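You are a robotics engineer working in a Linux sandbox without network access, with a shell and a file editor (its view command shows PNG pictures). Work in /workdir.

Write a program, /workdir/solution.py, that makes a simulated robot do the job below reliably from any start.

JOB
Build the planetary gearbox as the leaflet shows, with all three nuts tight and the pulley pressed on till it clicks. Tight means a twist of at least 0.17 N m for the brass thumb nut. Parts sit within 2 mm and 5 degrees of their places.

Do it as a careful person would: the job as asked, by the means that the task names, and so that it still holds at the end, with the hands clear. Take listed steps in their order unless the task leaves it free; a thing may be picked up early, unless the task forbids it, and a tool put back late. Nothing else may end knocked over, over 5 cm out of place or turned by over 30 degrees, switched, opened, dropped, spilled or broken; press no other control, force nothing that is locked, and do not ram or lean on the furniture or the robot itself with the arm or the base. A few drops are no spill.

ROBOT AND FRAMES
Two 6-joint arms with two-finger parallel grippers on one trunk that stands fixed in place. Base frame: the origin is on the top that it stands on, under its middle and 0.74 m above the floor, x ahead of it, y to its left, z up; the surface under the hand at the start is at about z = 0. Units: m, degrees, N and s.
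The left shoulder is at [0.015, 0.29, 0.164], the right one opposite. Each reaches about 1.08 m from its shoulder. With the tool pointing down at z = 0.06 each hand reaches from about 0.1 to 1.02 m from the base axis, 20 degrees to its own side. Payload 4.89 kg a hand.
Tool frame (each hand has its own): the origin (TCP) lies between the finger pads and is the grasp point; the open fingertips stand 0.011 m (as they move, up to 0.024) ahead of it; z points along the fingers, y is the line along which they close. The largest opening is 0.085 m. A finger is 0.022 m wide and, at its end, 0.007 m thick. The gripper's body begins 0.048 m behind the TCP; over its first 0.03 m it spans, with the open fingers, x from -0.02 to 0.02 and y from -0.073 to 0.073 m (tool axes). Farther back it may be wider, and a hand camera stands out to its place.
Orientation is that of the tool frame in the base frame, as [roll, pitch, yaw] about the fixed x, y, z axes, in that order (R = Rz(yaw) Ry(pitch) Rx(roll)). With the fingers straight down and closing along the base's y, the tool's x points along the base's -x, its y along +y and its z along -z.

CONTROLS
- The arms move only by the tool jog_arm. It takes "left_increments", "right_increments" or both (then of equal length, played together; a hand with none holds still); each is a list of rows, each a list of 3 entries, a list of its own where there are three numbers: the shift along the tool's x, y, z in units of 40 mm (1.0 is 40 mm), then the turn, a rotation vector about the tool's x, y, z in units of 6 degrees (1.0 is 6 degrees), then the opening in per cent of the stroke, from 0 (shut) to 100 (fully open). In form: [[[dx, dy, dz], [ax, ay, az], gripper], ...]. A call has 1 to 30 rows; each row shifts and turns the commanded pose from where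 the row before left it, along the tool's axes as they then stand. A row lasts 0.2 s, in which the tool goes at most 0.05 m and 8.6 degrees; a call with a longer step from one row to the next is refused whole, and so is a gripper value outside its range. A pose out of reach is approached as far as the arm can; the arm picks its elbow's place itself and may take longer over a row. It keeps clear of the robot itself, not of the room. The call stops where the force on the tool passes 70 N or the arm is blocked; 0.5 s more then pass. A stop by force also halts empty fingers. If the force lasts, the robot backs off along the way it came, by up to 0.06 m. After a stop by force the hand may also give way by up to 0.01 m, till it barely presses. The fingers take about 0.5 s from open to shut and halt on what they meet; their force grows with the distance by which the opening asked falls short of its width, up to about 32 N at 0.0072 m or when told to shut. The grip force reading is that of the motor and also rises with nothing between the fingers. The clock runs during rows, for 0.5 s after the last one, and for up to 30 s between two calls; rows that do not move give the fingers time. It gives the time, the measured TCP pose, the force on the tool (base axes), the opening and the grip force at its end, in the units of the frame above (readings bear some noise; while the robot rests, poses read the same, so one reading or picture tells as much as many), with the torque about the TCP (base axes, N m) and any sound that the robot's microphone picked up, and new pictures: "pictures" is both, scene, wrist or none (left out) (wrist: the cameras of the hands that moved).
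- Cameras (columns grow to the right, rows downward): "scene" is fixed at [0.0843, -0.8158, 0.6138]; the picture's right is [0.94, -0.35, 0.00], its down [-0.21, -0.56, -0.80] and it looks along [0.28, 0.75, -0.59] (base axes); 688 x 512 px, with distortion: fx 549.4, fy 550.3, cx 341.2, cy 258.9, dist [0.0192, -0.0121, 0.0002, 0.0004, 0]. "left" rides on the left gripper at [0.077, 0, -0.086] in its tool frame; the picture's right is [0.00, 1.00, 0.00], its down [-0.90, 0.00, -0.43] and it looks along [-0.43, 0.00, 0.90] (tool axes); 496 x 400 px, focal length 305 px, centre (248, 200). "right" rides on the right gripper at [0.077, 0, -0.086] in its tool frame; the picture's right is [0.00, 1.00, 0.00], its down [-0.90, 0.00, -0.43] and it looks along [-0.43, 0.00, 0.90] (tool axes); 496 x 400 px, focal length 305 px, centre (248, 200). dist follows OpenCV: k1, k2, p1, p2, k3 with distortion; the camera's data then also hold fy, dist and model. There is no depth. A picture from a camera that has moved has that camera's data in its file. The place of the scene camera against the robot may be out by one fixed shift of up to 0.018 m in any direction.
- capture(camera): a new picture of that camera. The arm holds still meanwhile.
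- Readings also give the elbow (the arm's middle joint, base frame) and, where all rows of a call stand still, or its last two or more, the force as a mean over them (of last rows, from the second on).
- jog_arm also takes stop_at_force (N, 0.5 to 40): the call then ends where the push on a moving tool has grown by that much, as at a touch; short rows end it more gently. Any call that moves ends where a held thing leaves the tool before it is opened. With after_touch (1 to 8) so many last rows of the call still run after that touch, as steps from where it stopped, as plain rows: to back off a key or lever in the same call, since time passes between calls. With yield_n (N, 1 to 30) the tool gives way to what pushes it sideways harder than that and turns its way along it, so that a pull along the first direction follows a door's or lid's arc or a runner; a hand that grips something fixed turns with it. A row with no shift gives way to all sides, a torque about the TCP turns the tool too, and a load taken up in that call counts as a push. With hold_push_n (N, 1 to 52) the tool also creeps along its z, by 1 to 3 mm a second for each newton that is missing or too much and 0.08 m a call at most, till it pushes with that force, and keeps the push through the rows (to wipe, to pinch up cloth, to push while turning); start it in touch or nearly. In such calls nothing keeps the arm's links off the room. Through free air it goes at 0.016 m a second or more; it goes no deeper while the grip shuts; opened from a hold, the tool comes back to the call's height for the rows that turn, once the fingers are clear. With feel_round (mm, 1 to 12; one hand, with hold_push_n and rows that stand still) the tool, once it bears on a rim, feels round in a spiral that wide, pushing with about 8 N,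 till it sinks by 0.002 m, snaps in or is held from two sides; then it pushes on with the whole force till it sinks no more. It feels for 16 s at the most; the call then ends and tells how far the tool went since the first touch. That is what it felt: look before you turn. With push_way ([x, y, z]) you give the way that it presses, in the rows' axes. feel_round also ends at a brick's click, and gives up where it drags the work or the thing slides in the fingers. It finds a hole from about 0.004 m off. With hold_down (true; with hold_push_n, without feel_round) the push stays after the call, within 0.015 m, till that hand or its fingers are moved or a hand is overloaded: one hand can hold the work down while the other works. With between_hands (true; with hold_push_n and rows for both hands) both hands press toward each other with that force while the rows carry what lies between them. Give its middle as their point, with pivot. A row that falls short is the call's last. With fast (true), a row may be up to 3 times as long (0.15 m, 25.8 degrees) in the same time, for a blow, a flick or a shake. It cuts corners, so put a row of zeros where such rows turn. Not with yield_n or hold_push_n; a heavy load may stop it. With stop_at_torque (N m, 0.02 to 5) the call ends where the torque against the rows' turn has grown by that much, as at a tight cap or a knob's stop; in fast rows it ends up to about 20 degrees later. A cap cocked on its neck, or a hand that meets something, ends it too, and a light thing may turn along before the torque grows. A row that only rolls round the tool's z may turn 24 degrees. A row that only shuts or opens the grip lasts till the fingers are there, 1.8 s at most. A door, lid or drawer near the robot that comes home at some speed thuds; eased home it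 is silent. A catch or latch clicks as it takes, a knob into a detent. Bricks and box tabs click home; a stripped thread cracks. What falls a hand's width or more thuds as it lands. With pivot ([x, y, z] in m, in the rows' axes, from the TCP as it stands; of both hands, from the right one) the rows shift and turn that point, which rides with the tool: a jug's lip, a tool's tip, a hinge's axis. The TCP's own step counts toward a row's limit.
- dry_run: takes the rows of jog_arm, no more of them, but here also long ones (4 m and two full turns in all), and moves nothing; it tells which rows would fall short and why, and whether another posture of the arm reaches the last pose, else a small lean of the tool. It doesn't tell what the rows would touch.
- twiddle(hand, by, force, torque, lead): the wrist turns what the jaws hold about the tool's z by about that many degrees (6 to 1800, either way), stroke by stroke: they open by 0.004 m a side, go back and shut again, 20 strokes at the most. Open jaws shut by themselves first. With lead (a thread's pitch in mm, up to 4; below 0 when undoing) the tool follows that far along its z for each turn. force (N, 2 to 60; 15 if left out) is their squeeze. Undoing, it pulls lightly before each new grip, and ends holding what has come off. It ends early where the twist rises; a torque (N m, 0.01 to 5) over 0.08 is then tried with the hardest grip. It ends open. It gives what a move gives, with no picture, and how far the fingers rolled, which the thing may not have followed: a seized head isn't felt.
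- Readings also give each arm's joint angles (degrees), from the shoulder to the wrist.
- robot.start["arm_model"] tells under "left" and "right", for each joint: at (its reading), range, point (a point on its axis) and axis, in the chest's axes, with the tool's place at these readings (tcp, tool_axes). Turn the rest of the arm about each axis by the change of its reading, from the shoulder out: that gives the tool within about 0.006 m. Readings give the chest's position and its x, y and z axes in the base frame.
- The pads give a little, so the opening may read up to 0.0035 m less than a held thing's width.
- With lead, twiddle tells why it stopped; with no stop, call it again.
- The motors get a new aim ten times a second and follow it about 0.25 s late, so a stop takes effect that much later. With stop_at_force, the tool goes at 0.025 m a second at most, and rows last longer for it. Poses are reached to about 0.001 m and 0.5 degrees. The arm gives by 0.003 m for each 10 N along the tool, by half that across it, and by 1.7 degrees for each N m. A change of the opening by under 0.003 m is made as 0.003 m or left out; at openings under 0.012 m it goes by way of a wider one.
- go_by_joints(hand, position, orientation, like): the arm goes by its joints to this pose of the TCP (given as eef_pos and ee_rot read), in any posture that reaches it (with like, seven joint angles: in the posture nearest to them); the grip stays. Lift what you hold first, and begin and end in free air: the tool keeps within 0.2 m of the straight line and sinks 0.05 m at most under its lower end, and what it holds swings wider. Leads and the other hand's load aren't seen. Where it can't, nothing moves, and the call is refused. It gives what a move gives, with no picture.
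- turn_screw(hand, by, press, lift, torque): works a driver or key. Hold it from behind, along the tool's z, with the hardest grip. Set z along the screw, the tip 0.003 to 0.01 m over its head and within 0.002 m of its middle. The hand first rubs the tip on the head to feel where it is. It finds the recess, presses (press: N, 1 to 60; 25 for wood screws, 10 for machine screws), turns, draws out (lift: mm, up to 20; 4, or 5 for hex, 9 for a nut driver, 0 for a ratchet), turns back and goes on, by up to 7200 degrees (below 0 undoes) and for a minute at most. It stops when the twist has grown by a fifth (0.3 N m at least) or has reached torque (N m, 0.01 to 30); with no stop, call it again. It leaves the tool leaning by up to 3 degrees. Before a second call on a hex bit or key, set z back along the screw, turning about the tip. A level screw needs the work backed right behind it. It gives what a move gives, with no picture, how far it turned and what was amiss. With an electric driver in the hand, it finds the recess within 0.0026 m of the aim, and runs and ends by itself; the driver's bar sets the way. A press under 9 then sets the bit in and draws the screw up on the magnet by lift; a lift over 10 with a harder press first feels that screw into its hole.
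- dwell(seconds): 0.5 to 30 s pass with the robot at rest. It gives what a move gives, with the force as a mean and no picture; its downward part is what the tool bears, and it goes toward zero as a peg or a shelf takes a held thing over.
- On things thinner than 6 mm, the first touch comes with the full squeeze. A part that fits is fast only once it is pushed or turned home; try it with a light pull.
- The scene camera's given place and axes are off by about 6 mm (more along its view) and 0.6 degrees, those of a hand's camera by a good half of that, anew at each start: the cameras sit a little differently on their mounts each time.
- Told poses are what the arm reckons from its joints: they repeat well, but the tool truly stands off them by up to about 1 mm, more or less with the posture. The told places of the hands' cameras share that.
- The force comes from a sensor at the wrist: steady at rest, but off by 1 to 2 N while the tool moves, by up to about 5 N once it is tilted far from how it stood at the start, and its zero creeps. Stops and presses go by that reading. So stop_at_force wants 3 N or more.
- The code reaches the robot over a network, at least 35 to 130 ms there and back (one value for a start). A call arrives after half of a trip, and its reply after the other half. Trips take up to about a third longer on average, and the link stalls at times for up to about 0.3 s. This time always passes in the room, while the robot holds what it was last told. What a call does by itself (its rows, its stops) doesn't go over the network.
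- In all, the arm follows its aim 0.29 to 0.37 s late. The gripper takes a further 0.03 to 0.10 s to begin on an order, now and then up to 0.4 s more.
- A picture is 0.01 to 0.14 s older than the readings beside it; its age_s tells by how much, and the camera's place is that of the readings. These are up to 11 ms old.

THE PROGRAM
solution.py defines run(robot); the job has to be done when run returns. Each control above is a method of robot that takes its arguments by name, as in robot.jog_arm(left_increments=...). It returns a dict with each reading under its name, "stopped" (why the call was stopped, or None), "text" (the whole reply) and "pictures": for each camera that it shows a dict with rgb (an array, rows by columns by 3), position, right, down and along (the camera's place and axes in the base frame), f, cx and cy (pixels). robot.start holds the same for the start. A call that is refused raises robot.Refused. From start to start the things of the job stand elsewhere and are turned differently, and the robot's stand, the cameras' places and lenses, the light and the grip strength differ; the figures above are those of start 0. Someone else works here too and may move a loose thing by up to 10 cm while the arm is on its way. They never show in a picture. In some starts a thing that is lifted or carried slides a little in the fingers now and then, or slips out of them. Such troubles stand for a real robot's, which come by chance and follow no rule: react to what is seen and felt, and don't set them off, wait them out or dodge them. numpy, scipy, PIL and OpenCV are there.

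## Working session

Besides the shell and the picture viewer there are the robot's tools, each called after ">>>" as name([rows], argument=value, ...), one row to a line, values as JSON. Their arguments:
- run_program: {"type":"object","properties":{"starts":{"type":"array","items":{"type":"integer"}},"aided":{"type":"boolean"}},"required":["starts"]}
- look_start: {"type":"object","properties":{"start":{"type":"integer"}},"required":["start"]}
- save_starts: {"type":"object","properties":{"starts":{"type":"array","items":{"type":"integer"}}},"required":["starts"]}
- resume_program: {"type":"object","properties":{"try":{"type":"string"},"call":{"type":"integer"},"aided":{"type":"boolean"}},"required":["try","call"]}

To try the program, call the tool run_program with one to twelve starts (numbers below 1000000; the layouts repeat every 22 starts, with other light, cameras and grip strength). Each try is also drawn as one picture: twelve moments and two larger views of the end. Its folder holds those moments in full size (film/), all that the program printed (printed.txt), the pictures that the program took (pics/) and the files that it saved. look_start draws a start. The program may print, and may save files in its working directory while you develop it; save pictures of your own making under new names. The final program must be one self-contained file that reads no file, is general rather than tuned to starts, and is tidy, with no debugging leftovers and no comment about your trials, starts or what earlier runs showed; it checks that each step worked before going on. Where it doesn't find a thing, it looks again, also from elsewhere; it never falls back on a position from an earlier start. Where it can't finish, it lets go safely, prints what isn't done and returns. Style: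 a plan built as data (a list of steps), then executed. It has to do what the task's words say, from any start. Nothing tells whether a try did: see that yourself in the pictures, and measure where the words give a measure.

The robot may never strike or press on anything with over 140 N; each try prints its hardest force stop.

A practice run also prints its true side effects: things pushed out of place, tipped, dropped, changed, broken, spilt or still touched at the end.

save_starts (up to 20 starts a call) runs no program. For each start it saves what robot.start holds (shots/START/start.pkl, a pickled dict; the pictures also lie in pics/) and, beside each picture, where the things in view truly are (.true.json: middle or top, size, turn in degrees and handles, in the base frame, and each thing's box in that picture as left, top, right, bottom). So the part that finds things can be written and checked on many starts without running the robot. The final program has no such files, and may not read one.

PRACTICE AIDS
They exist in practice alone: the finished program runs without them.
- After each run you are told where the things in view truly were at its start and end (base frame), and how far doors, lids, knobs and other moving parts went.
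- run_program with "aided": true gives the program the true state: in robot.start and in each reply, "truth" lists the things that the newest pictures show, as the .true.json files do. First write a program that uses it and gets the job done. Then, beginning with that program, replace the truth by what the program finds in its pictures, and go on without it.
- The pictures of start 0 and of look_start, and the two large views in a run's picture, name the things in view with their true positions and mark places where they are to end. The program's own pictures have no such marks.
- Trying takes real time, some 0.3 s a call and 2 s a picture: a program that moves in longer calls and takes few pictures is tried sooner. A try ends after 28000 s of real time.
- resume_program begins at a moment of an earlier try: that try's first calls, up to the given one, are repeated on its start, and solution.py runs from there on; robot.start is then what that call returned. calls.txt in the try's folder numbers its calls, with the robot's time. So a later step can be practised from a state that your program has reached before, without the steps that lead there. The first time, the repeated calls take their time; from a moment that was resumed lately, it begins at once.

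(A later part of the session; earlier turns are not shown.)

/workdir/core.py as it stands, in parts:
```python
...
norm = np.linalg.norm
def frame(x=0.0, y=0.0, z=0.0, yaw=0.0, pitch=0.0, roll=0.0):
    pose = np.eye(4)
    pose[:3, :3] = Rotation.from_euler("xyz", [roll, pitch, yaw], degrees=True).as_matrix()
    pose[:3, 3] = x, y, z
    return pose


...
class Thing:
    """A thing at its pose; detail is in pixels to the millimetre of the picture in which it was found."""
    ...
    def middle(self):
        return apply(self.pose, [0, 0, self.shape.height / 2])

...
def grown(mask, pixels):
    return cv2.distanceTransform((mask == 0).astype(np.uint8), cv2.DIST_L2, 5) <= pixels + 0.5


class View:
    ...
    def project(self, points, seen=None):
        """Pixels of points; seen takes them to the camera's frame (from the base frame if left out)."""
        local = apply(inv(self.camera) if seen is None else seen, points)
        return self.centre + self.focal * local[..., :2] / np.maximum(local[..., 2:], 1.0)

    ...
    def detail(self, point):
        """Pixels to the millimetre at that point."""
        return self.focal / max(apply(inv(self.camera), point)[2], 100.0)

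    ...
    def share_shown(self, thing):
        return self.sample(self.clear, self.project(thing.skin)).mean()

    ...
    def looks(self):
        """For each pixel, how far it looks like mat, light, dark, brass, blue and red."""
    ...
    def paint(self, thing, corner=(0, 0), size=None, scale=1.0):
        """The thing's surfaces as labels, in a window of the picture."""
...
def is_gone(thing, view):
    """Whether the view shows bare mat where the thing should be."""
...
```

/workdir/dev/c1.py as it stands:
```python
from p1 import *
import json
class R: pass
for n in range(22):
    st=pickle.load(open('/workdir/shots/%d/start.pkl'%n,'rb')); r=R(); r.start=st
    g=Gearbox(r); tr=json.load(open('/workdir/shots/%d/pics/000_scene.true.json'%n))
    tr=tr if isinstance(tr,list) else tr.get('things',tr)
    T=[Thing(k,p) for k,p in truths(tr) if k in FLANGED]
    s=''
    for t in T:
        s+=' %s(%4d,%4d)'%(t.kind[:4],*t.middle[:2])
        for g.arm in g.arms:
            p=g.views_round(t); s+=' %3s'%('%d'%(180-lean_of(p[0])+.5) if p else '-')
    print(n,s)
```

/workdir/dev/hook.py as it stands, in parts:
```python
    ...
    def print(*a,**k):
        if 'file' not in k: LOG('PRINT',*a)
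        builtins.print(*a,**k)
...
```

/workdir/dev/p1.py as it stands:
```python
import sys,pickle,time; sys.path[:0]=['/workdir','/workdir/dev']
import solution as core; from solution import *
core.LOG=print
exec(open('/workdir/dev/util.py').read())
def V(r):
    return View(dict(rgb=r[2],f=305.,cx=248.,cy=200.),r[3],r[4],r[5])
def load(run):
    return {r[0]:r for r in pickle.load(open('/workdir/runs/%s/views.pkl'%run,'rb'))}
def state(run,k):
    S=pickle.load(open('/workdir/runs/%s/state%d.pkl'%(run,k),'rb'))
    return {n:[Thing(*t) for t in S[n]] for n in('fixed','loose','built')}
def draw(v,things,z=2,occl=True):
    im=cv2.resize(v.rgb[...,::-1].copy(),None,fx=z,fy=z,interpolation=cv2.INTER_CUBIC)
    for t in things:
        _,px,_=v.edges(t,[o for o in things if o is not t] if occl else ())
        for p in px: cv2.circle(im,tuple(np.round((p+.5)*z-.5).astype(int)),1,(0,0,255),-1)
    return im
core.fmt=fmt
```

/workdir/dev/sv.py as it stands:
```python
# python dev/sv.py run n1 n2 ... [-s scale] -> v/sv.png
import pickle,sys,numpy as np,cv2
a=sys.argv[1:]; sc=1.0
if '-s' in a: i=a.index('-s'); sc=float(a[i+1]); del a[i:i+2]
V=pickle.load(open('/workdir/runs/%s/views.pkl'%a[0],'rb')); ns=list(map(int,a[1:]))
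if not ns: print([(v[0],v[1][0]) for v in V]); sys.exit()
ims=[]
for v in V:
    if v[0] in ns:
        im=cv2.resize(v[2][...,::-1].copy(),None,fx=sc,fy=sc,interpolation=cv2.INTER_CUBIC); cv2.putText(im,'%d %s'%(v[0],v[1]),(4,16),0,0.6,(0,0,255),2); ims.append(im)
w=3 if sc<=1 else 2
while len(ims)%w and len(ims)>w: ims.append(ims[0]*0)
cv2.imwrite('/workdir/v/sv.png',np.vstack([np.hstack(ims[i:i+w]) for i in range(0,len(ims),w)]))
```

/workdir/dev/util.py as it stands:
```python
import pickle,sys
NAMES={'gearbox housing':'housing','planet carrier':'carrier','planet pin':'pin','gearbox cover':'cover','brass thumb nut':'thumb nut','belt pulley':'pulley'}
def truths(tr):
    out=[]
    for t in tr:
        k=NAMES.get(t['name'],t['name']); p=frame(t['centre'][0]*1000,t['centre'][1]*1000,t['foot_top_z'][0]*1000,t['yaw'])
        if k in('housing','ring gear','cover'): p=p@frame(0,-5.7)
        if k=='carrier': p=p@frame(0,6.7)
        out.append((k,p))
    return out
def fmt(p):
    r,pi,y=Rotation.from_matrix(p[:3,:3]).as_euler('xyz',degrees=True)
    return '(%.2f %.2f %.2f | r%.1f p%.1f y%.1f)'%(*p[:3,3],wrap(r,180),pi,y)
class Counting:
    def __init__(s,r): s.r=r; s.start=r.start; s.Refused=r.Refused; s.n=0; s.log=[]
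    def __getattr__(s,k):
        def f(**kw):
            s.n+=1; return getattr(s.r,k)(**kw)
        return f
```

```bash
cd /workdir && sed -n '/===== 9/,$p' runs/016_start6/log.txt | cut -c1-700 | head -40; python dev/sv.py 016_start6 | cut -c1-2000 | tail -c 700; python - <<'E'
import pickle
for r in ('016_start13','016_start21'):
    V=pickle.load(open('/workdir/runs/%s/views.pkl'%r,'rb'))
    print([ (v[0],t['centre'],t['foot_top_z']) for v in V[-22:] for t in v[6] if t['name']=='belt pulley'][:6])
E
```

```text
[186 448s 522r] ===== 9 planet gear
[197 490s 548r] found [('thumb nut', '(349.58 221.04 0.00 | r0.0 p0.0 y0.4)', np.float64(0.85))]
[197 490s 549r] found [('shaft rest', '(260.27 270.26 0.00 | r0.0 p0.0 y90.1)', np.float64(0.87)), ('shaft rest', '(530.67 306.09 0.00 | r0.0 p0.0 y-1.2)', np.float64(0.43)), ('thumb nut', '(350.01 222.76 0.00 | r0.0 p0.0 y0.4)', np.float64(0.75)), ('thumb nut', '(332.73 111.42 0.00 | r0.0 p0.0 y0.2)', np.float64(0.76)), ('pin', '(629.29 327.14 4.00 | r-90.0 p0.0 y-0.9)', np.float64(0.44))]
[197 490s 551r] found [('shaft rest', '(646.69 -209.08 0.00 | r0.0 p0.0 y144.3)', np.float64(0.37)), ('thumb nut', '(332.21 109.03 0.00 | r0.0 p0.0 y0.9)', np.float64(0.86)), ('thumb nut', '(349.80 220.73 0.00 | r0.0 p0.0 y0.4)', np.float64(0.75))]
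[197 490s 553r] found [('shaft rest', '(259.05 269.53 0.00 | r0.0 p0.0 y89.9)', np.float64(0.86)), ('pulley', '(175.39 165.98 0.00 | r0.0 p0.0 y2.2)', np.float64(0.77)), ('sun gear', '(227.50 131.67 0.00 | r0.0 p0.0 y5.6)', np.float64(0.64)), ('thumb nut', '(332.00 109.59 0.00 | r0.0 p0.0 y0.5)', np.float64(0.77)), ('thumb nut', '(349.29 221.32 0.00 | r0.0 p0.0 y0.1)', np.float64(0.78))]
[197 490s 554r] found [('pulley', '(175.50 166.46 0.00 | r0.0 p0.0 y0.6)', np.float64(0.84)), ('planet gear', '(148.14 81.35 0.00 | r0.0 p0.0 y-7.7)', np.float64(0.66)), ('sun gear', '(228.01 132.30 0.00 | r0.0 p0.0 y8.2)', np.float64(0.53)), ('thumb nut', '(349.62 221.93 0.00 | r0.0 p0.0 y0.5)', np.float64(0.8)), ('thumb nut', '(332.02 109.99 0.00 | r0.0 p0.0 y0.3)', np.float64(0.78)), ('thumb nut', '(316.37 -130.26 0.00 | r0.0 p0.0 y-0.1)', np.float64(0.77))]
[197 490s 555r] found [('thumb nut', '(627.93 -490.70 10.90 | r-90.0 p0.0 y2.4)', np.float64(0.35))]
[197 490s 556r] found [('cover', '(346.62 -367.17 0.00 | r0.0 p0.0 y67.9)', np.float64(0.72)), ('small bearing', '(108.83 -292.51 0.00 | r0.0 p0.0 y1.4)', np.float64(0.78)), ('thumb nut', '(314.96 -131.88 0.00 | r0.0 p0.0 y-0.1)', np.float64(0.74))]
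[197 490s 557r] found [('thumb nut', '(331.06 108.94 0.00 | r0.0 p0.0 y-0.3)', np.float64(0.77))]
[197 490s 557r] found [('thumb nut', '(330.48 109.14 0.00 | r0.0 p0.0 y0.3)', np.float64(0.76)), ('thumb nut', '(315.34 -131.26 0.00 | r0.0 p0.0 y0.2)', np.float64(0.74))]
[197 490s 557r] found [('thumb nut', '(315.69 -131.35 0.00 | r0.0 p0.0 y0.6)', np.float64(0.76))]
[204 525s 579r] found [('thumb nut', '(625.46 -489.74 4.77 | r48.0 p0.0 y60.3)', np.float64(0.38))]
[204 525s 580r] found [('cover', '(345.83 -367.11 0.00 | r0.0 p0.0 y67.8)', np.float64(0.75)), ('thumb nut', '(314.54 -131.56 0.00 | r0.0 p0.0 y0.2)', np.float64(0.74))]
[204 525s 581r] found [('small bearing', '(109.16 -292.51 0.00 | r0.0 p0.0 y0.9)', np.float64(0.81)), ('planet gear', '(146.59 80.40 0.00 | r0.0 p0.0 y-8.4)', np.float64(0.5)), ('thumb nut', '(330.28 108.98 0.00 | r0.0 p0.0 y0.1)', np.float64(0.71)), ('thumb nut', '(315.09 -131.06 0.00 | r0.0 p0.0 y0.2)', np.float64(0.74))]
[204 525s 581r] found []
[204 525s 582r] found [('shaft rest', '(259.72 269.98 0.00 | r0.0 p0.0 y90.1)', np.float64(0.91)), ('sun gear', '(227.80 131.84 0.00 | r0.0 p0.0 y6.6)', np.float64(0.61)), ('thumb nut', '(332.54 109.70 0.00 | r0.0 p0.0 y0.3)', np.float64(0.8)), ('thumb nut', '(349.78 221.82 0.00 | r0.0 p0.0 y0.1)', np.float64(0.78))]
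[204 525s 584r] found [('shaft rest', '(259.66 269.90 0.00 | r0.0 p0.0 y90.0)', np.float64(0.84)), ('pulley', '(175.61 166.18 0.00 | r0.0 p0.0 y0.1)', np.float64(0.78)), ('planet gear', '(148.11 81.16 0.00 | r0.0 p0.0 y-7.6)', np.float64(0.56)), ('sun gear', '(227.99 131.97 0.00 | r0.0 p0.0 y6.4)', np.float64(0.5)), ('thumb nut', '(317.12 -131.25 0.00 | r0.0 p0.0 y0.2)', np.float64(0.76)), ('thumb nut', '(332.20 109.96 0.00 | r0.0 p0.0 y0.2)', np.float64(0.76)), ('thumb nut', '(349.45 221.79 0.00 | r0.0 p0.0 y0.1)', np.float64(0.77))]
[215 572s 611r] found [('thumb nut', '(349.78 221.39 0.00 | r0.0 p0.0 y0.2)', np.float64(0.84))]
[215 572s 613r] found [('shaft rest', '(260.25 270.14 0.00 | r0.0 p0.0 y90.1)', np.float64(0.87)), ('shaft rest', '(530.67 305.90 0.00 | r0.0 p0.0 y-1.1)', np.float64(0.43)), ('thumb nut', '(350.20 222.62 0.00 | r0.0 p0.0 y0.2)', np.float64(0.77)), ('thumb nut', '(332.76 111.49 0.00 | r0.0 p0.0 y-0.2)', np.float64(0.72)), ('pin', '(629.31 326.92 4.00 | r-90.0 p0.0 y-1.3)', np.float64(0.43))]
[215 572s 614r] found [('shaft rest', '(633.69 -200.30 0.00 | r0.0 p0.0 y144.1)', np.float64(0.33)), ('thumb nut', '(349.58 220.93 0.00 | r0.0 p0.0 y0.1)', np.float64(0.76)), ('thumb nut', '(332.16 109.08 -0.00 | r0.0 p0.0 y0.8)', np.float64(0.87))]
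[215 572s 616r] found [('shaft rest', '(259.43 269.70 0.00 | r0.0 p0.0 y89.9)', np.float64(0.86)), ('pulley', '(175.67 165.98 0.00 | r0.0 p0.0 y2.2)', np.float64(0.77)), ('sun gear', '(227.98 131.85 0.00 | r0.0 p0.0 y5.1)', np.float64(0.64)), ('thumb nut', '(332.38 109.36 0.00 | r0.0 p0.0 y0.7)', np.float64(0.77)), ('thumb nut', '(349.75 221.58 0.00 | r0.0 p0.0 y0.3)', np.float64(0.79)), ('pin', '(475.71 -104.60 4.00 | r-90.0 p0.0 y65.3)', np.float64(0.43))]
[215 572s 617r] found [('pulley', '(175.24 166.46 0.00 | r0.0 p0.0 y0.4)', np.float64(0.84)), ('planet gear', '(147.99 81.38 0.00 | r0.0 p0.0 y-7.6)', np.float64(0.66)), ('sun gear', '(227.70 132.18 0.00 | r0.0 p0.0 y6.9)', np.float64(0.55)), ('thumb nut', '(349.17 221.95 0.00 | r0.0 p0.0 y0.4)', np.float64(0.79)), ('thumb nut', '(331.54 110.15 0.00 | r0.0 p0.0 y0.1)', np.float64(0.79))]
[215 572s 617r] found [('thumb nut', '(636.01 -491.36 10.90 | r-90.0 p0.0 y-8.7)', np.float64(0.35))]
[215 572s 619r] found [('cover', '(346.33 -367.24 0.00 | r0.0 p0.0 y68.1)', np.float64(0.72)), ('small bearing', '(108.82 -292.20 0.00 | r0.0 p0.0 y1.3)', np.float64(0.77)), ('thumb nut', '(315.32 -132.07 0.00 | r0.0 p0.0 y0.2)', np.float64(0.72))]
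[215 572s 619r] found [('thumb nut', '(330.90 108.74 -0.00 | r0.0 p0.0 y-0.1)', np.float64(0.77))]
[215 572s 620r] found [('thumb nut', '(330.71 108.89 0.00 | r0.0 p0.0 y0.4)', np.float64(0.76)), ('thumb nut', '(315.38 -131.33 0.00 | r0.0 p0.0 y0.2)', np.float64(0.76))]
[215 572s 620r] found [('thumb nut', '(315.93 -131.51 -0.00 | r0.0 p0.0 y0.5)', np.float64(0.78))]
[215 572s 620r] PRINT Stopped: no planet gear is to be seen. Not done: planet gear, sun gear, cover, thumb nut, thumb nut, thumb nut, small bearing, pulley.
 'l'), (19, 'l'), (21, 'l'), (32, 'l'), (37, 'l'), (44, 'l'), (46, 'l'), (57, 'l'), (63, 'l'), (65, 'l'), (70, 'l'), (75, 'l'), (77, 'l'), (88, 'l'), (93, 'l'), (99, 'l'), (101, 'l'), (107, 'l'), (109, 'l'), (114, 'l'), (119, 'l'), (121, 'l'), (126, 'l'), (133, 'l'), (136, 'r'), (141, 'r'), (148, 'r'), (151, 'l'), (162, 'l'), (167, 'l'), (174, 'l'), (176, 'l'), (181, 'l'), (186, 'l'), (187, 'l'), (188, 'l'), (189, 'l'), (190, 'l'), (191, 'l'), (193, 'r'), (194, 'r'), (195, 'r'), (196, 'r'), (197, 'r'), (198, 'r'), (199, 'r'), (200, 'r'), (202, 'l'), (203, 'l'), (204, 'l'), (205, 'l'), (206, 'l'), (207, 'l'), (208, 'l'), (209, 'l'), (211, 'r'), (212, 'r'), (213, 'r'), (214, 'r'), (215, 'r')]
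[]
[(332, [0.272, 0.148, 0.085], [0.077, 0.093]), (334, [0.272, 0.148, 0.085], [0.077, 0.093]), (335, [0.272, 0.148, 0.085], [0.077, 0.093]), (336, [0.272, 0.148, 0.085], [0.077, 0.093]), (337, [0.272, 0.148, 0.085], [0.077, 0.093]), (338, [0.272, 0.148, 0.085], [0.077, 0.093])]
```

```bash
cd /workdir/dev && cat > x1.py <<'E'
from p1 import *
D=load('016_start6')
t=Thing('planet gear',frame(148.1,81.3,0,-7.7))
for n in range(187,205):
    if n in D:
        v=V(D[n]); s=v.paint(t)>0
        print(n,D[n][1],is_gone(t,v),round(v.share_shown(t),2),s.sum(),v.project(t.middle).round(), (grown(s,6*v.detail(t.middle))&(v.looks[...,0]<0.7)).sum())
E
python x1.py; grep -n "planet gear" ../runs/016_start6/log.txt | grep -o "^[0-9]*:\[[^]]*\]\|planet gear', '([^|]*" | head -60 | tr '\n' ' '
```

```text
187 left False 0.0 0 [-222.  -36.] 0
188 left False 0.0 547 [ 82. 333.] 972
189 left False 0.0 0 [ 207. -252.] 0
190 left False 0.0 0 [277. -53.] 0
191 left False 1.0 897 [200. 161.] 822
193 right False 0.0 0 [789.  52.] 0
194 right False 0.0 187 [407. 403.] 300
195 right False 0.0 0 [ 484. -235.] 0
196 right False 0.0 0 [ 424. -141.] 0
197 right False 0.18 684 [372. 259.] 823
198 right False 0.0 0 [ 649. -286.] 0
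199 right False 0.0 0 [556. -35.] 0
200 right False 1.0 734 [449. 133.] 663
202 left False 0.0 0 [  49. -303.] 0
203 left False 0.0 0 [ 92. -42.] 0
204 left False 1.0 666 [174. 133.] 617
9:[19 76s 89r] planet gear', '(368.87 307.74 0.00  10:[19 76s 96r] planet gear', '(221.04 56.23 0.00  planet gear', '(368.96 307.78 0.00  11:[19 76s 103r] planet gear', '(194.89 347.60 0.00  planet gear', '(220.78 56.60 0.00  planet gear', '(368.30 307.93 0.00  14:[19 76s 107r] planet gear', '(219.21 55.39 0.00  21:[32 116s 142r] planet gear', '(221.28 56.45 0.00  32:[46 148s 183r] planet gear', '(195.29 348.04 0.00  36:[57 168s 205r] planet gear', '(221.03 56.35 0.00  41:[63 180s 219r] planet gear', '(220.64 56.54 0.00  44:[65 185s 226r] planet gear', '(221.32 56.35 0.00  58:[88 234s 283r] planet gear', '(221.08 56.43 0.00  77:[109 276s 328r] planet gear', '(369.71 308.21 0.00  99:[136 335s 382r] planet gear', '(220.03 56.19 0.00  111:[148 363s 417r] 112:[151 374s 426r] planet gear', '(195.66 347.92 0.00  115:[158 390s 443r] 116:[162 395s 449r] planet gear', '(221.09 56.63 0.00  126:[174 420s 482r] 127:[176 425s 487r] planet gear', '(369.54 308.24 0.00  137:[186 448s 522r] 142:[197 490s 554r] planet gear', '(148.14 81.35 0.00  150:[204 525s 581r] planet gear', '(146.59 80.40 0.00  153:[204 525s 584r] planet gear', '(148.11 81.16 0.00  158:[215 572s 617r] planet gear', '(147.99 81.38 0.00  164:[215 572s 620r] 
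```

```bash
cd /workdir/dev && cat > x1.py <<'E'
from p1 import *
for k in (1,3,6,7,8,9):
  print(k,[(t.kind,t.middle[:2].round().tolist(),round(float(t.score),2),round(float(t.detail),2)) for t in state('016_start6',k)['loose'] if k==9 or norm(t.middle[:2]-[148,81])<110])
E
python x1.py; sed -n '/===== 6/,/===== 9/p' ../runs/016_start6/log.txt | cut -c1-200 | grep -v "gearbox by\|lowered\|held\|carrier (" 
```

```text
1 [('planet gear', [221.0, 56.0], 0.66, 0.9), ('sun gear', [228.0, 132.0], 0.61, 0.89), ('pin', [195.0, 9.0], 0.72, 0.93), ('pulley', [175.0, 166.0], 0.76, 0.77)]
3 [('pulley', [176.0, 166.0], 0.79, 1.82), ('planet gear', [221.0, 56.0], 0.66, 1.41), ('pin', [195.0, 9.0], 0.67, 1.36), ('sun gear', [228.0, 132.0], 0.59, 1.53)]
6 [('pulley', [176.0, 166.0], 0.79, 1.82), ('sun gear', [228.0, 132.0], 0.59, 1.53), ('planet gear', [221.0, 56.0], 0.66, 1.71)]
7 [('pulley', [176.0, 166.0], 0.79, 1.82), ('sun gear', [228.0, 132.0], 0.59, 1.53), ('planet gear', [221.0, 56.0], 0.66, 1.71)]
8 [('pulley', [176.0, 166.0], 0.79, 1.82), ('thumb nut', [156.0, 87.0], 0.42, 1.87), ('sun gear', [228.0, 132.0], 0.62, 1.81)]
9 [('pin', [440.0, 147.0], 0.33, 0.6), ('thumb nut', [633.0, -495.0], 0.36, 0.67), ('cover', [346.0, -367.0], 0.77, 0.76), ('small bearing', [109.0, -293.0], 0.79, 0.82), ('pin', [433.0, 181.0], 0.31, 0.6), ('pulley', [176.0, 166.0], 0.79, 1.82), ('shaft rest', [260.0, 270.0], 0.86, 1.44), ('thumb nut', [317.0, -131.0], 0.72, 0.97), ('thumb nut', [333.0, 109.0], 0.83, 1.85), ('thumb nut', [156.0, 87.0], 0.42, 1.87), ('sun gear', [228.0, 132.0], 0.62, 1.81), ('thumb nut', [350.0, 222.0], 0.81, 1.7)]
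[133 323s 373r] ===== 6 ring gear
[136 335s 382r] found [('ring gear', '(100.00 -102.38 0.00 | r0.0 p0.0 y53.8)', np.float64(0.67)), ('planet gear', '(220.03 56.19 0.00 | r0.0 p0.0 y-1.1)', np.float64(0.54))]
[137 335s 382r] hold right (146.57 -81.83 27.36 | r0.0 p0.0 y-66.2) 23.2 14 direct part (100.00 -102.38 0.00 | r0.0 p0.0 y53.8)
[140 341s 386r] grip 23.2 err (0.04 0.09 -0.04 | r0.0 p0.1 y0.0) None
[144 354s 404r] rubbed 0.7 (0.11 0.03 -11.00 | r-0.1 p0.1 y0.2) [ 0.2  0.7 -2.9]
[148 363s 417r] placed (-0.06 -0.12 0.16 | r0.2 p-0.2 y-0.1) 0.74 ([0.32, -0.018, 0.037], [0.03, 0.044], -177.0, 0)
[148 363s 417r] ===== 7 planet gear
[151 374s 426r] found [('planet gear', '(195.66 347.92 0.00 | r0.0 p0.0 y-2.6)', np.float64(0.75))]
[152 374s 427r] hold left (196.69 347.59 27.23 | r0.0 p-25.0 y162.4) 32 14 relay part (195.66 347.92 0.00 | r0.0 p0.0 y-2.6)
[155 382s 433r] grip 32.800000000000004 err (0.21 -0.15 -0.09 | r-0.1 p-0.2 y0.2) None
[158 390s 443r] set down planet gear (150.00 80.00 0.00 | r-0.0 p0.0 y-32.6) err (0.19 -0.44 -0.79 | r-0.0 p0.2 y-0.2)
[162 395s 449r] found [('thumb nut', '(156.24 86.63 0.00 | r0.0 p0.0 y-0.2)', np.float64(0.42)), ('sun gear', '(227.92 132.26 0.00 | r0.0 p0.0 y4.9)', np.float64(0.62)), ('planet gear', '(221.09 56.63
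[163 395s 451r] hold left (221.09 56.63 39.09 | r0.0 p0.0 y132.1) 18 14 direct part (221.09 56.63 0.00 | r0.0 p0.0 y-2.9)
[166 402s 456r] grip 17.6 err (-0.02 -0.01 0.09 | r-0.1 p-0.2 y-0.4) None
[174 420s 482r] placed (0.18 -0.02 -0.01 | r-0.2 p-0.0 y0.0) 0.69 ([0.316, 0.015, 0.041], [0.03, 0.052], 158.0, 0)
[174 420s 482r] ===== 8 planet gear
[176 425s 487r] found [('planet gear', '(369.54 308.24 0.00 | r0.0 p0.0 y6.6)', np.float64(0.61)), ('thumb nut', '(350.26 221.85 0.00 | r0.0 p0.0 y-0.3)', np.float64(0.81))]
[177 425s 487r] hold left (369.54 308.24 39.09 | r0.0 p0.0 y-173.4) 18 14 direct part (369.54 308.24 0.00 | r0.0 p0.0 y6.6)
[180 430s 491r] grip 18.0 err (0.06 -0.14 -0.21 | r-0.1 p0.0 y-0.1) None
[186 448s 522r] placed (0.14 0.10 0.02 | r-0.0 p0.0 y0.1) 0.69 ([0.298, -0.028, 0.041], [0.03, 0.052], 161.0, 0)
[186 448s 522r] ===== 9 planet gear
```

```bash
cd /workdir && python dev/sv.py 016_start6 162 -s 1.5
```

```text
(no output)
```

View /workdir/v/sv.png

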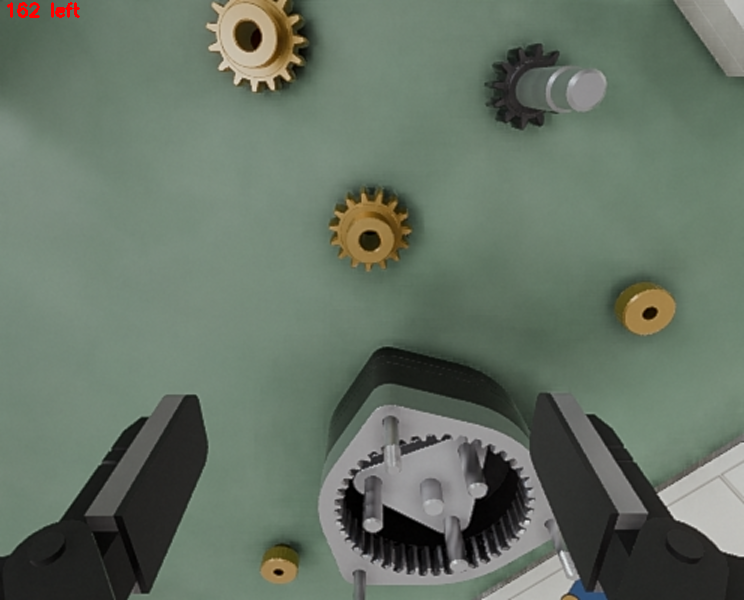

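```bash
cd /workdir/dev && cat d1.py; cat > x1.py <<'E'
from p1 import *
D=load('016_start6'); v=V(D[162])
t=Thing('planet gear',frame(148.1,81.3,0,-7.7)); s=v.paint(t)>0
print(v.looks[s].mean(0).round(2), v.share_shown(t), v.rgb[s].mean(0))
pal=np.array([[0,120,0],[255,255,255],[40,40,40],[0,180,255],[255,0,0],[0,0,255]],np.float32)
cv2.imwrite('../v/sv.png',np.hstack([v.rgb[...,::-1],(v.looks@pal).astype(np.uint8)]))
E
python x1.py
```

```text
import sys,time; sys.path+=['.','dev']
from c1 import *
KINDS=[k for k in SHAPES if k not in('leaflet','stand')]
def overlay(v,things,z=1):
    im=cv2.resize(np.ascontiguousarray(v.rgb[...,::-1]),None,fx=z,fy=z,interpolation=cv2.INTER_CUBIC)
    for t in things:
        for q in v.edges(t)[1]: cv2.circle(im,tuple(np.round((q+.5)*z-.5).astype(int).tolist()),0,(0,0,255),-1)
        q=(v.project(t.middle)*z).astype(int); cv2.putText(im,'%s %d %.2f'%(t.kind[:7],lean_of(t.pose),t.score),(int(q[0])-20,int(q[1])-14),0,.35,(0,255,255),1)
    return im
if __name__=='__main__':
  for s in map(int,sys.argv[1:]):
    D,t0=pickle.load(open(f'runs/012_start{s}/survey.pkl','rb')); T=alltruth(D,t0,s); t1=time.time()
    vs=[V(*d[1:5]) for d in D]; leaf=find_leaflet(vs); known=[leaf,Thing('stand',np.eye(4))]
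    lt=([p@frame(0,-96.5) for k,p,t in T if 'leaf' in k]+[np.eye(4)])[0]
    out='%d leaf %s vs %s %.1fs'%(s,np.r_[leaf.pose[:2,3],yaw_of(leaf.pose)].round(),np.r_[lt[:2,3],yaw_of(lt)+90].round(),time.time()-t1)
    ims=[]; hit={}; bad=[]
    for i,v in enumerate(vs):
        F=detect(v,KINDS,known); ims.append(overlay(v,F+[leaf]))
        for f in F:
            j=min(range(len(T)),key=lambda j:norm(T[j][1][:2,3]-f.middle[:2])); e=norm(T[j][1][:2,3]-f.middle[:2])
            if e<15 and T[j][0]==f.kind and abs(lean_of(f.pose)-T[j][2]['tilt'])<10: hit.setdefault(j,[]).append(f.score)
            elif f.kind in('shaft rest','pulley') and f.kind not in [t[0] for t in T] and f.score>.5: pass
            else: bad.append('v%d %s/%d %.2f (%s %d)'%(i,f.kind,lean_of(f.pose),f.score,T[j][0],e))
    print(out,'%.1fs'%(time.time()-t1),'missed',[k for j,(k,p,t) in enumerate(T) if j not in hit and 'leaf' not in k],'wrong',bad)
    cv2.imwrite('v/a.png',montage(ims,3))
[0.07 0.37 0.01 0.55 0.   0.  ] 0.842560553633218 [136.36053289 122.12156536  92.5451013 ]
```

View /workdir/v/sv.png

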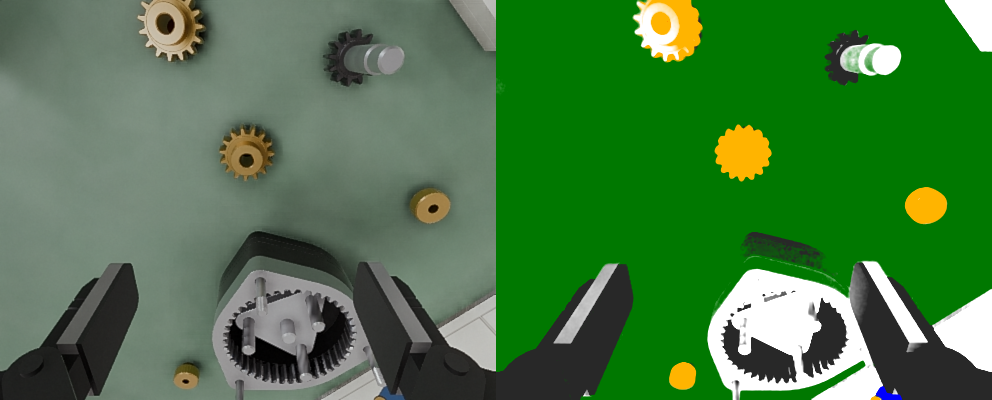

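```bash
cd /workdir && for r in runs/013* runs/015* runs/016*; do echo "== $r picks: $(grep -c '\] grip' $r/log.txt)"; grep -v found $r/log.txt | grep -B3 -A1 "SLIP" | grep -E "hold|grip|SLIP|lies|held " | cut -c1-170; done; grep -h "heard" runs/01[356]*/log.txt | cut -c1-150; grep -h "not where" runs/01[356]*/log.txt | cut -c1-100
```

```text
== runs/013_start1 picks: 22
== runs/013_start17 picks: 1
== runs/013_start2 picks: 0
== runs/013_start5 picks: 12
== runs/015_start17 picks: 2
== runs/015_start2 picks: 3
[22 91s 134r] hold left (202.52 42.41 29.31 | r0.0 p0.0 y135.8) 42 14 direct part (202.52 42.41 0.00 | r0.0 p0.0 y0.8)
[25 97s 139r] grip 41.8 err (-0.63 0.04 -0.19 | r-0.1 p-0.1 y0.3) None
[26 99s 143r]    said ['stopped in row 11 (left hand): the held thing left the tool; the commanded pose is now the measured one']
[26 99s 143r] SLIP large bearing (308.32 50.19 85.20 | r0.1 p0.4 y49.9) gearbox [14. 80. 57.] ['stopped in row 11 (left hand): the held thing left the tool; the commanded
[27 103s 149r]   lies ([0.299, 0.045, 0.006], [0.0, 0.012], 48.0, 0)
== runs/015_start3 picks: 2
== runs/015_start8 picks: 0
== runs/016_start13 picks: 20
== runs/016_start21 picks: 20
== runs/016_start6 picks: 14
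[58 168s 207r] hold left (149.27 79.32 55.20 | r0.0 p0.0 y120.4) 10 14 direct part (149.27 79.32 0.00 | r0.0 p0.0 y30.4)
[61 174s 211r] grip 10.1 err (-0.22 -0.45 -0.30 | r0.3 p0.1 y0.2) None
[62 176s 214r]    said ['stopped in row 6 (left hand): the held thing left the tool; the commanded pose is now the measured one']
[62 176s 214r] SLIP carrier (200.59 34.21 63.60 | r0.2 p-0.1 y38.0) gearbox [-120.   47.   50.] ['stopped in row 6 (left hand): the held thing left the tool; the commande
[63 180s 219r]   lies ([0.174, 0.063, 0.021], [0.0, 0.042], 159.0, 0)
[102 259s 310r] hold left (402.73 148.67 38.68 | r0.0 p0.0 y164.8) 8 14 direct part (402.73 148.67 0.00 | r0.0 p0.0 y-0.2)
[105 265s 314r] grip 7.9 err (0.11 -0.82 -0.92 | r0.0 p0.0 y-0.0) None
[106 267s 317r]    said ['stopped in row 9 (left hand): the held thing left the tool; the commanded pose is now the measured one']
[106 267s 317r] SLIP pin (348.10 61.19 65.40 | r0.3 p-0.2 y11.1) gearbox [28. 74. 46.] ['stopped in row 9 (left hand): the held thing left the tool; the commanded pose is
[107 270s 321r]   lies ([0.371, 0.092, 0.015], [0.0, 0.03], 28.0, 0)
== runs/016_start8 picks: 12
[295 1109s 2245r]    said ['heard: snap']
[295 1109s 2245r] pressed (-1.26 0.03 6.50 | r-0.0 p0.0 y0.1) [-2.6 -3.8 33.2] ['heard: snap']
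[324 1212s 2374r]    said ['heard: snap']
[324 1212s 2374r] pressed (-1.59 -0.38 5.80 | r-0.2 p-0.1 y-0.4) [-3.9 -4.4 33.3] ['heard: snap']
[207 433s] PRINT planet gear: the planet gear is not where it was; trying again
[220 483s] PRINT planet gear: the planet gear is not where it was; trying again
[44 140s] PRINT carrier: the carrier is not where it was; trying again
[47 150s] PRINT carrier: the carrier is not where it was; trying again
[50 159s] PRINT carrier: the carrier is not where it was; trying again
[53 169s] PRINT carrier: the carrier is not where it was; trying again
[56 178s] PRINT carrier: the carrier is not where it was; trying again
[59 187s] PRINT carrier: the carrier is not where it was; trying again
[62 197s] PRINT carrier: the carrier is not where it was; trying again
[65 206s] PRINT carrier: the carrier is not where it was; trying again
[68 215s] PRINT carrier: the carrier is not where it was; trying again
[71 223s] PRINT carrier: the carrier is not where it was; trying again
[71 223s] PRINT Stopped: the carrier is not where it was. Not done: carrier, pin, pin, pin, ring gea
[204 451s] PRINT planet gear: the planet gear is not where it was; trying again
```

```bash
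cd /workdir && for r in runs/016_start13 runs/016_start21 runs/016_start6; do echo "== $r"; grep -E "=====|rubbed|felt|placed|lowered|PRINT" $r/log.txt | sed -E 's/^\[([0-9]+) ([0-9]+)s [0-9]+r\] //' | awk '/=====/{printf "\n%s %s:",$2,$3} /^lowered/{printf " L%s",$4} /^rubbed/{printf " R%s",$2} /^felt/{printf " FEEL"} /^placed/{printf " P(%s %s)%s",substr($2,2),$3,$9} /PRINT/{printf " [%s]",$0}'; echo; done
```

```text
== runs/016_start13

0 housing:
1 large: L0.10 P(-0.05 0.21)0.91
2 carrier: L0.94 P(-0.01 0.00)0.79
3 pin: L0.60 P(-0.58 -0.21)0.69
4 pin: L0.75 P(-0.23 -0.34)0.73
5 pin: L1.00 P(-0.56 0.17)0.74
6 ring: L-37.44 R0.7 L-0.84 P(0.00 -0.00)0.7
7 planet: L-0.00 P(0.17 0.15)0.53
8 planet: L-10.90 R0.7 L-0.30 P(0.12 -0.02)0.63
9 planet: L0.00 P(0.18 -0.45)0.56
10 sun: L-10.90 R0.7 L0.20 P(0.83 0.22)0.55
11 cover: L0.59 P(-0.04 -0.03)0.68
12 thumb: L0.10 P(0.28 -0.16)0.74
13 thumb: L-0.60 P(0.37 -0.51)0.83
14 thumb: L-0.40 P(0.39 -0.28)0.73
15 small: L-4.00 R0.7 L-0.10 P(0.18 0.30)0.76
16 pulley: L0.20 [PRINT pulley: the right arm fell short; trying again] [PRINT Stopped: no pulley is to be seen. Not done: pulley.]
== runs/016_start21

0 housing:
1 large: L-3.30 R0.7 L-2.50 R1.4 L-1.40 P(-0.22 0.04)0.91
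2 carrier: L0.27 P(0.04 -0.15)0.79
3 pin: L-3.29 R0.7 L2.40 P(-0.46 0.08)0.69
4 pin: L1.10 P(0.32 -0.00)0.38 P(0.53 0.19)0.47
5 pin: L0.80 P(-0.26 0.35)0.65
6 ring: L-0.32 P(-0.02 -0.05)0.75
7 planet: L0.30 P(0.14 0.09)0.64
8 planet: L0.20 P(0.37 -0.10)0.72
9 planet: L0.10 P(0.10 -0.07)0.69
10 sun: L-11.00 R0.7 L-0.20 P(0.43 -0.27)0.63
11 cover: L-3.54 R0.7 L0.06 P(0.01 -0.02)0.73
12 thumb: L0.00 P(-0.14 -0.58)0.79
13 thumb: L-0.10 P(0.29 0.03)0.83
14 thumb: L-0.30 P(0.93 -0.31)0.77
15 small: L0.30 P(-0.14 -0.19)0.81
16 pulley: L-0.10 [PRINT pulley: the right arm fell short; trying again] [PRINT Stopped: no pulley is to be seen. Not done: pulley.]
== runs/016_start6

0 housing:
1 large: L-3.60 R0.7 L0.20 P(-0.10 -0.12)0.91
2 carrier: [PRINT carrier: the carrier slipped out of the fingers; trying again] L0.39 P(0.02 -0.12)0.78
3 pin: L1.98 P(0.08 0.01)0.54
4 pin: [PRINT pin: the pin slipped out of the fingers; trying again] L0.70 P(0.13 0.12)0.48
5 pin: L1.57 P(-0.38 0.09)0.62
6 ring: L-37.67 R0.7 L-0.77 P(-0.06 -0.12)0.74
7 planet: L0.20 P(0.18 -0.02)0.69
8 planet: L0.20 P(0.14 0.10)0.69
9 planet: [PRINT Stopped: no planet gear is to be seen. Not done: planet gear, sun gear, cover, thumb nut, thumb nut, thumb nut, small bearing, pulley.]
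```

```bash
cd /workdir && grep -E "placed" runs/016_start21/log.txt runs/016_start6/log.txt | cut -c1-170 | sed -n '1,6p;17,23p'
```

```text
runs/016_start21/log.txt:[46 148s 175r] placed (-0.22 0.04 -0.04 | r-0.2 p-0.1 y0.0) 0.91 ([0.273, 0.148, 0.014], [0.008, 0.02], 73.0, 0)
runs/016_start21/log.txt:[60 179s 208r] placed (0.04 -0.15 0.09 | r-0.3 p-0.1 y-0.0) 0.79 ([0.276, 0.141, 0.022], [0.001, 0.043], 23.0, 0)
runs/016_start21/log.txt:[88 231s 272r] placed (-0.46 0.08 0.00 | r0.0 p-0.0 y-0.0) 0.69 ([0.29, 0.169, 0.039], [0.024, 0.054], 55.0, 0)
runs/016_start21/log.txt:[100 256s 296r] placed (0.32 -0.00 0.00 | r-0.0 p0.0 y-0.0) 0.38 ([0.246, 0.151, 0.039], [0.024, 0.054], -33.0, 0)
runs/016_start21/log.txt:[101 260s 301r] placed (0.53 0.19 -0.00 | r0.0 p-0.1 y-0.0) 0.47 ([0.246, 0.151, 0.039], [0.024, 0.054], -33.0, 0)
runs/016_start21/log.txt:[114 285s 328r] placed (-0.26 0.35 -0.01 | r-0.1 p-0.0 y0.0) 0.65 ([0.283, 0.123, 0.039], [0.024, 0.054], -47.0, 0)
runs/016_start6/log.txt:[44 143s 176r] placed (-0.10 -0.12 -0.02 | r-0.1 p-0.1 y0.0) 0.91 ([0.32, -0.013, 0.014], [0.008, 0.02], -57.0, 0)
runs/016_start6/log.txt:[75 210s 259r] placed (0.02 -0.12 0.16 | r-0.3 p-0.1 y0.0) 0.78 ([0.319, -0.006, 0.022], [0.001, 0.043], -177.0, 0)
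runs/016_start6/log.txt:[99 255s 305r] placed (0.08 0.01 -0.00 | r-0.0 p-0.1 y0.0) 0.54 ([0.317, 0.014, 0.039], [0.024, 0.054], -117.0, 0)
runs/016_start6/log.txt:[119 299s 348r] placed (0.13 0.12 0.01 | r0.1 p0.0 y0.0) 0.48 ([0.298, -0.029, 0.039], [0.024, 0.054], -93.0, 0)
runs/016_start6/log.txt:[133 323s 373r] placed (-0.38 0.09 -0.00 | r-0.0 p-0.0 y0.0) 0.62 ([0.344, -0.023, 0.039], [0.024, 0.054], 12.0, 0)
runs/016_start6/log.txt:[148 363s 417r] placed (-0.06 -0.12 0.16 | r0.2 p-0.2 y-0.1) 0.74 ([0.32, -0.018, 0.037], [0.03, 0.044], -177.0, 0)
runs/016_start6/log.txt:[174 420s 482r] placed (0.18 -0.02 -0.01 | r-0.2 p-0.0 y0.0) 0.69 ([0.316, 0.015, 0.041], [0.03, 0.052], 158.0, 0)
```

```bash
cd /workdir/dev && cat > x1.py <<'E'
from p1 import *
ims=[]
for run,k,ns in(('016_start21',5,(100,101)),('016_start6',5,(119,)),('016_start6',4,(99,))):
  D=load(run); B=state(run,k)['built']
  for n in ns:
    v=V(D[n]); c=v.project(B[0].middle).astype(int)*3
    a=draw(v,[],3); b=draw(v,B,3)
    ims.append(np.vstack([x[max(c[1]-230,0):max(c[1]-230,0)+400,c[0]-200:c[0]+200] for x in(a,b)]))
cv2.imwrite('../v/sv.png',np.hstack(ims))
E
python x1.py
```

```text
(no output)
```

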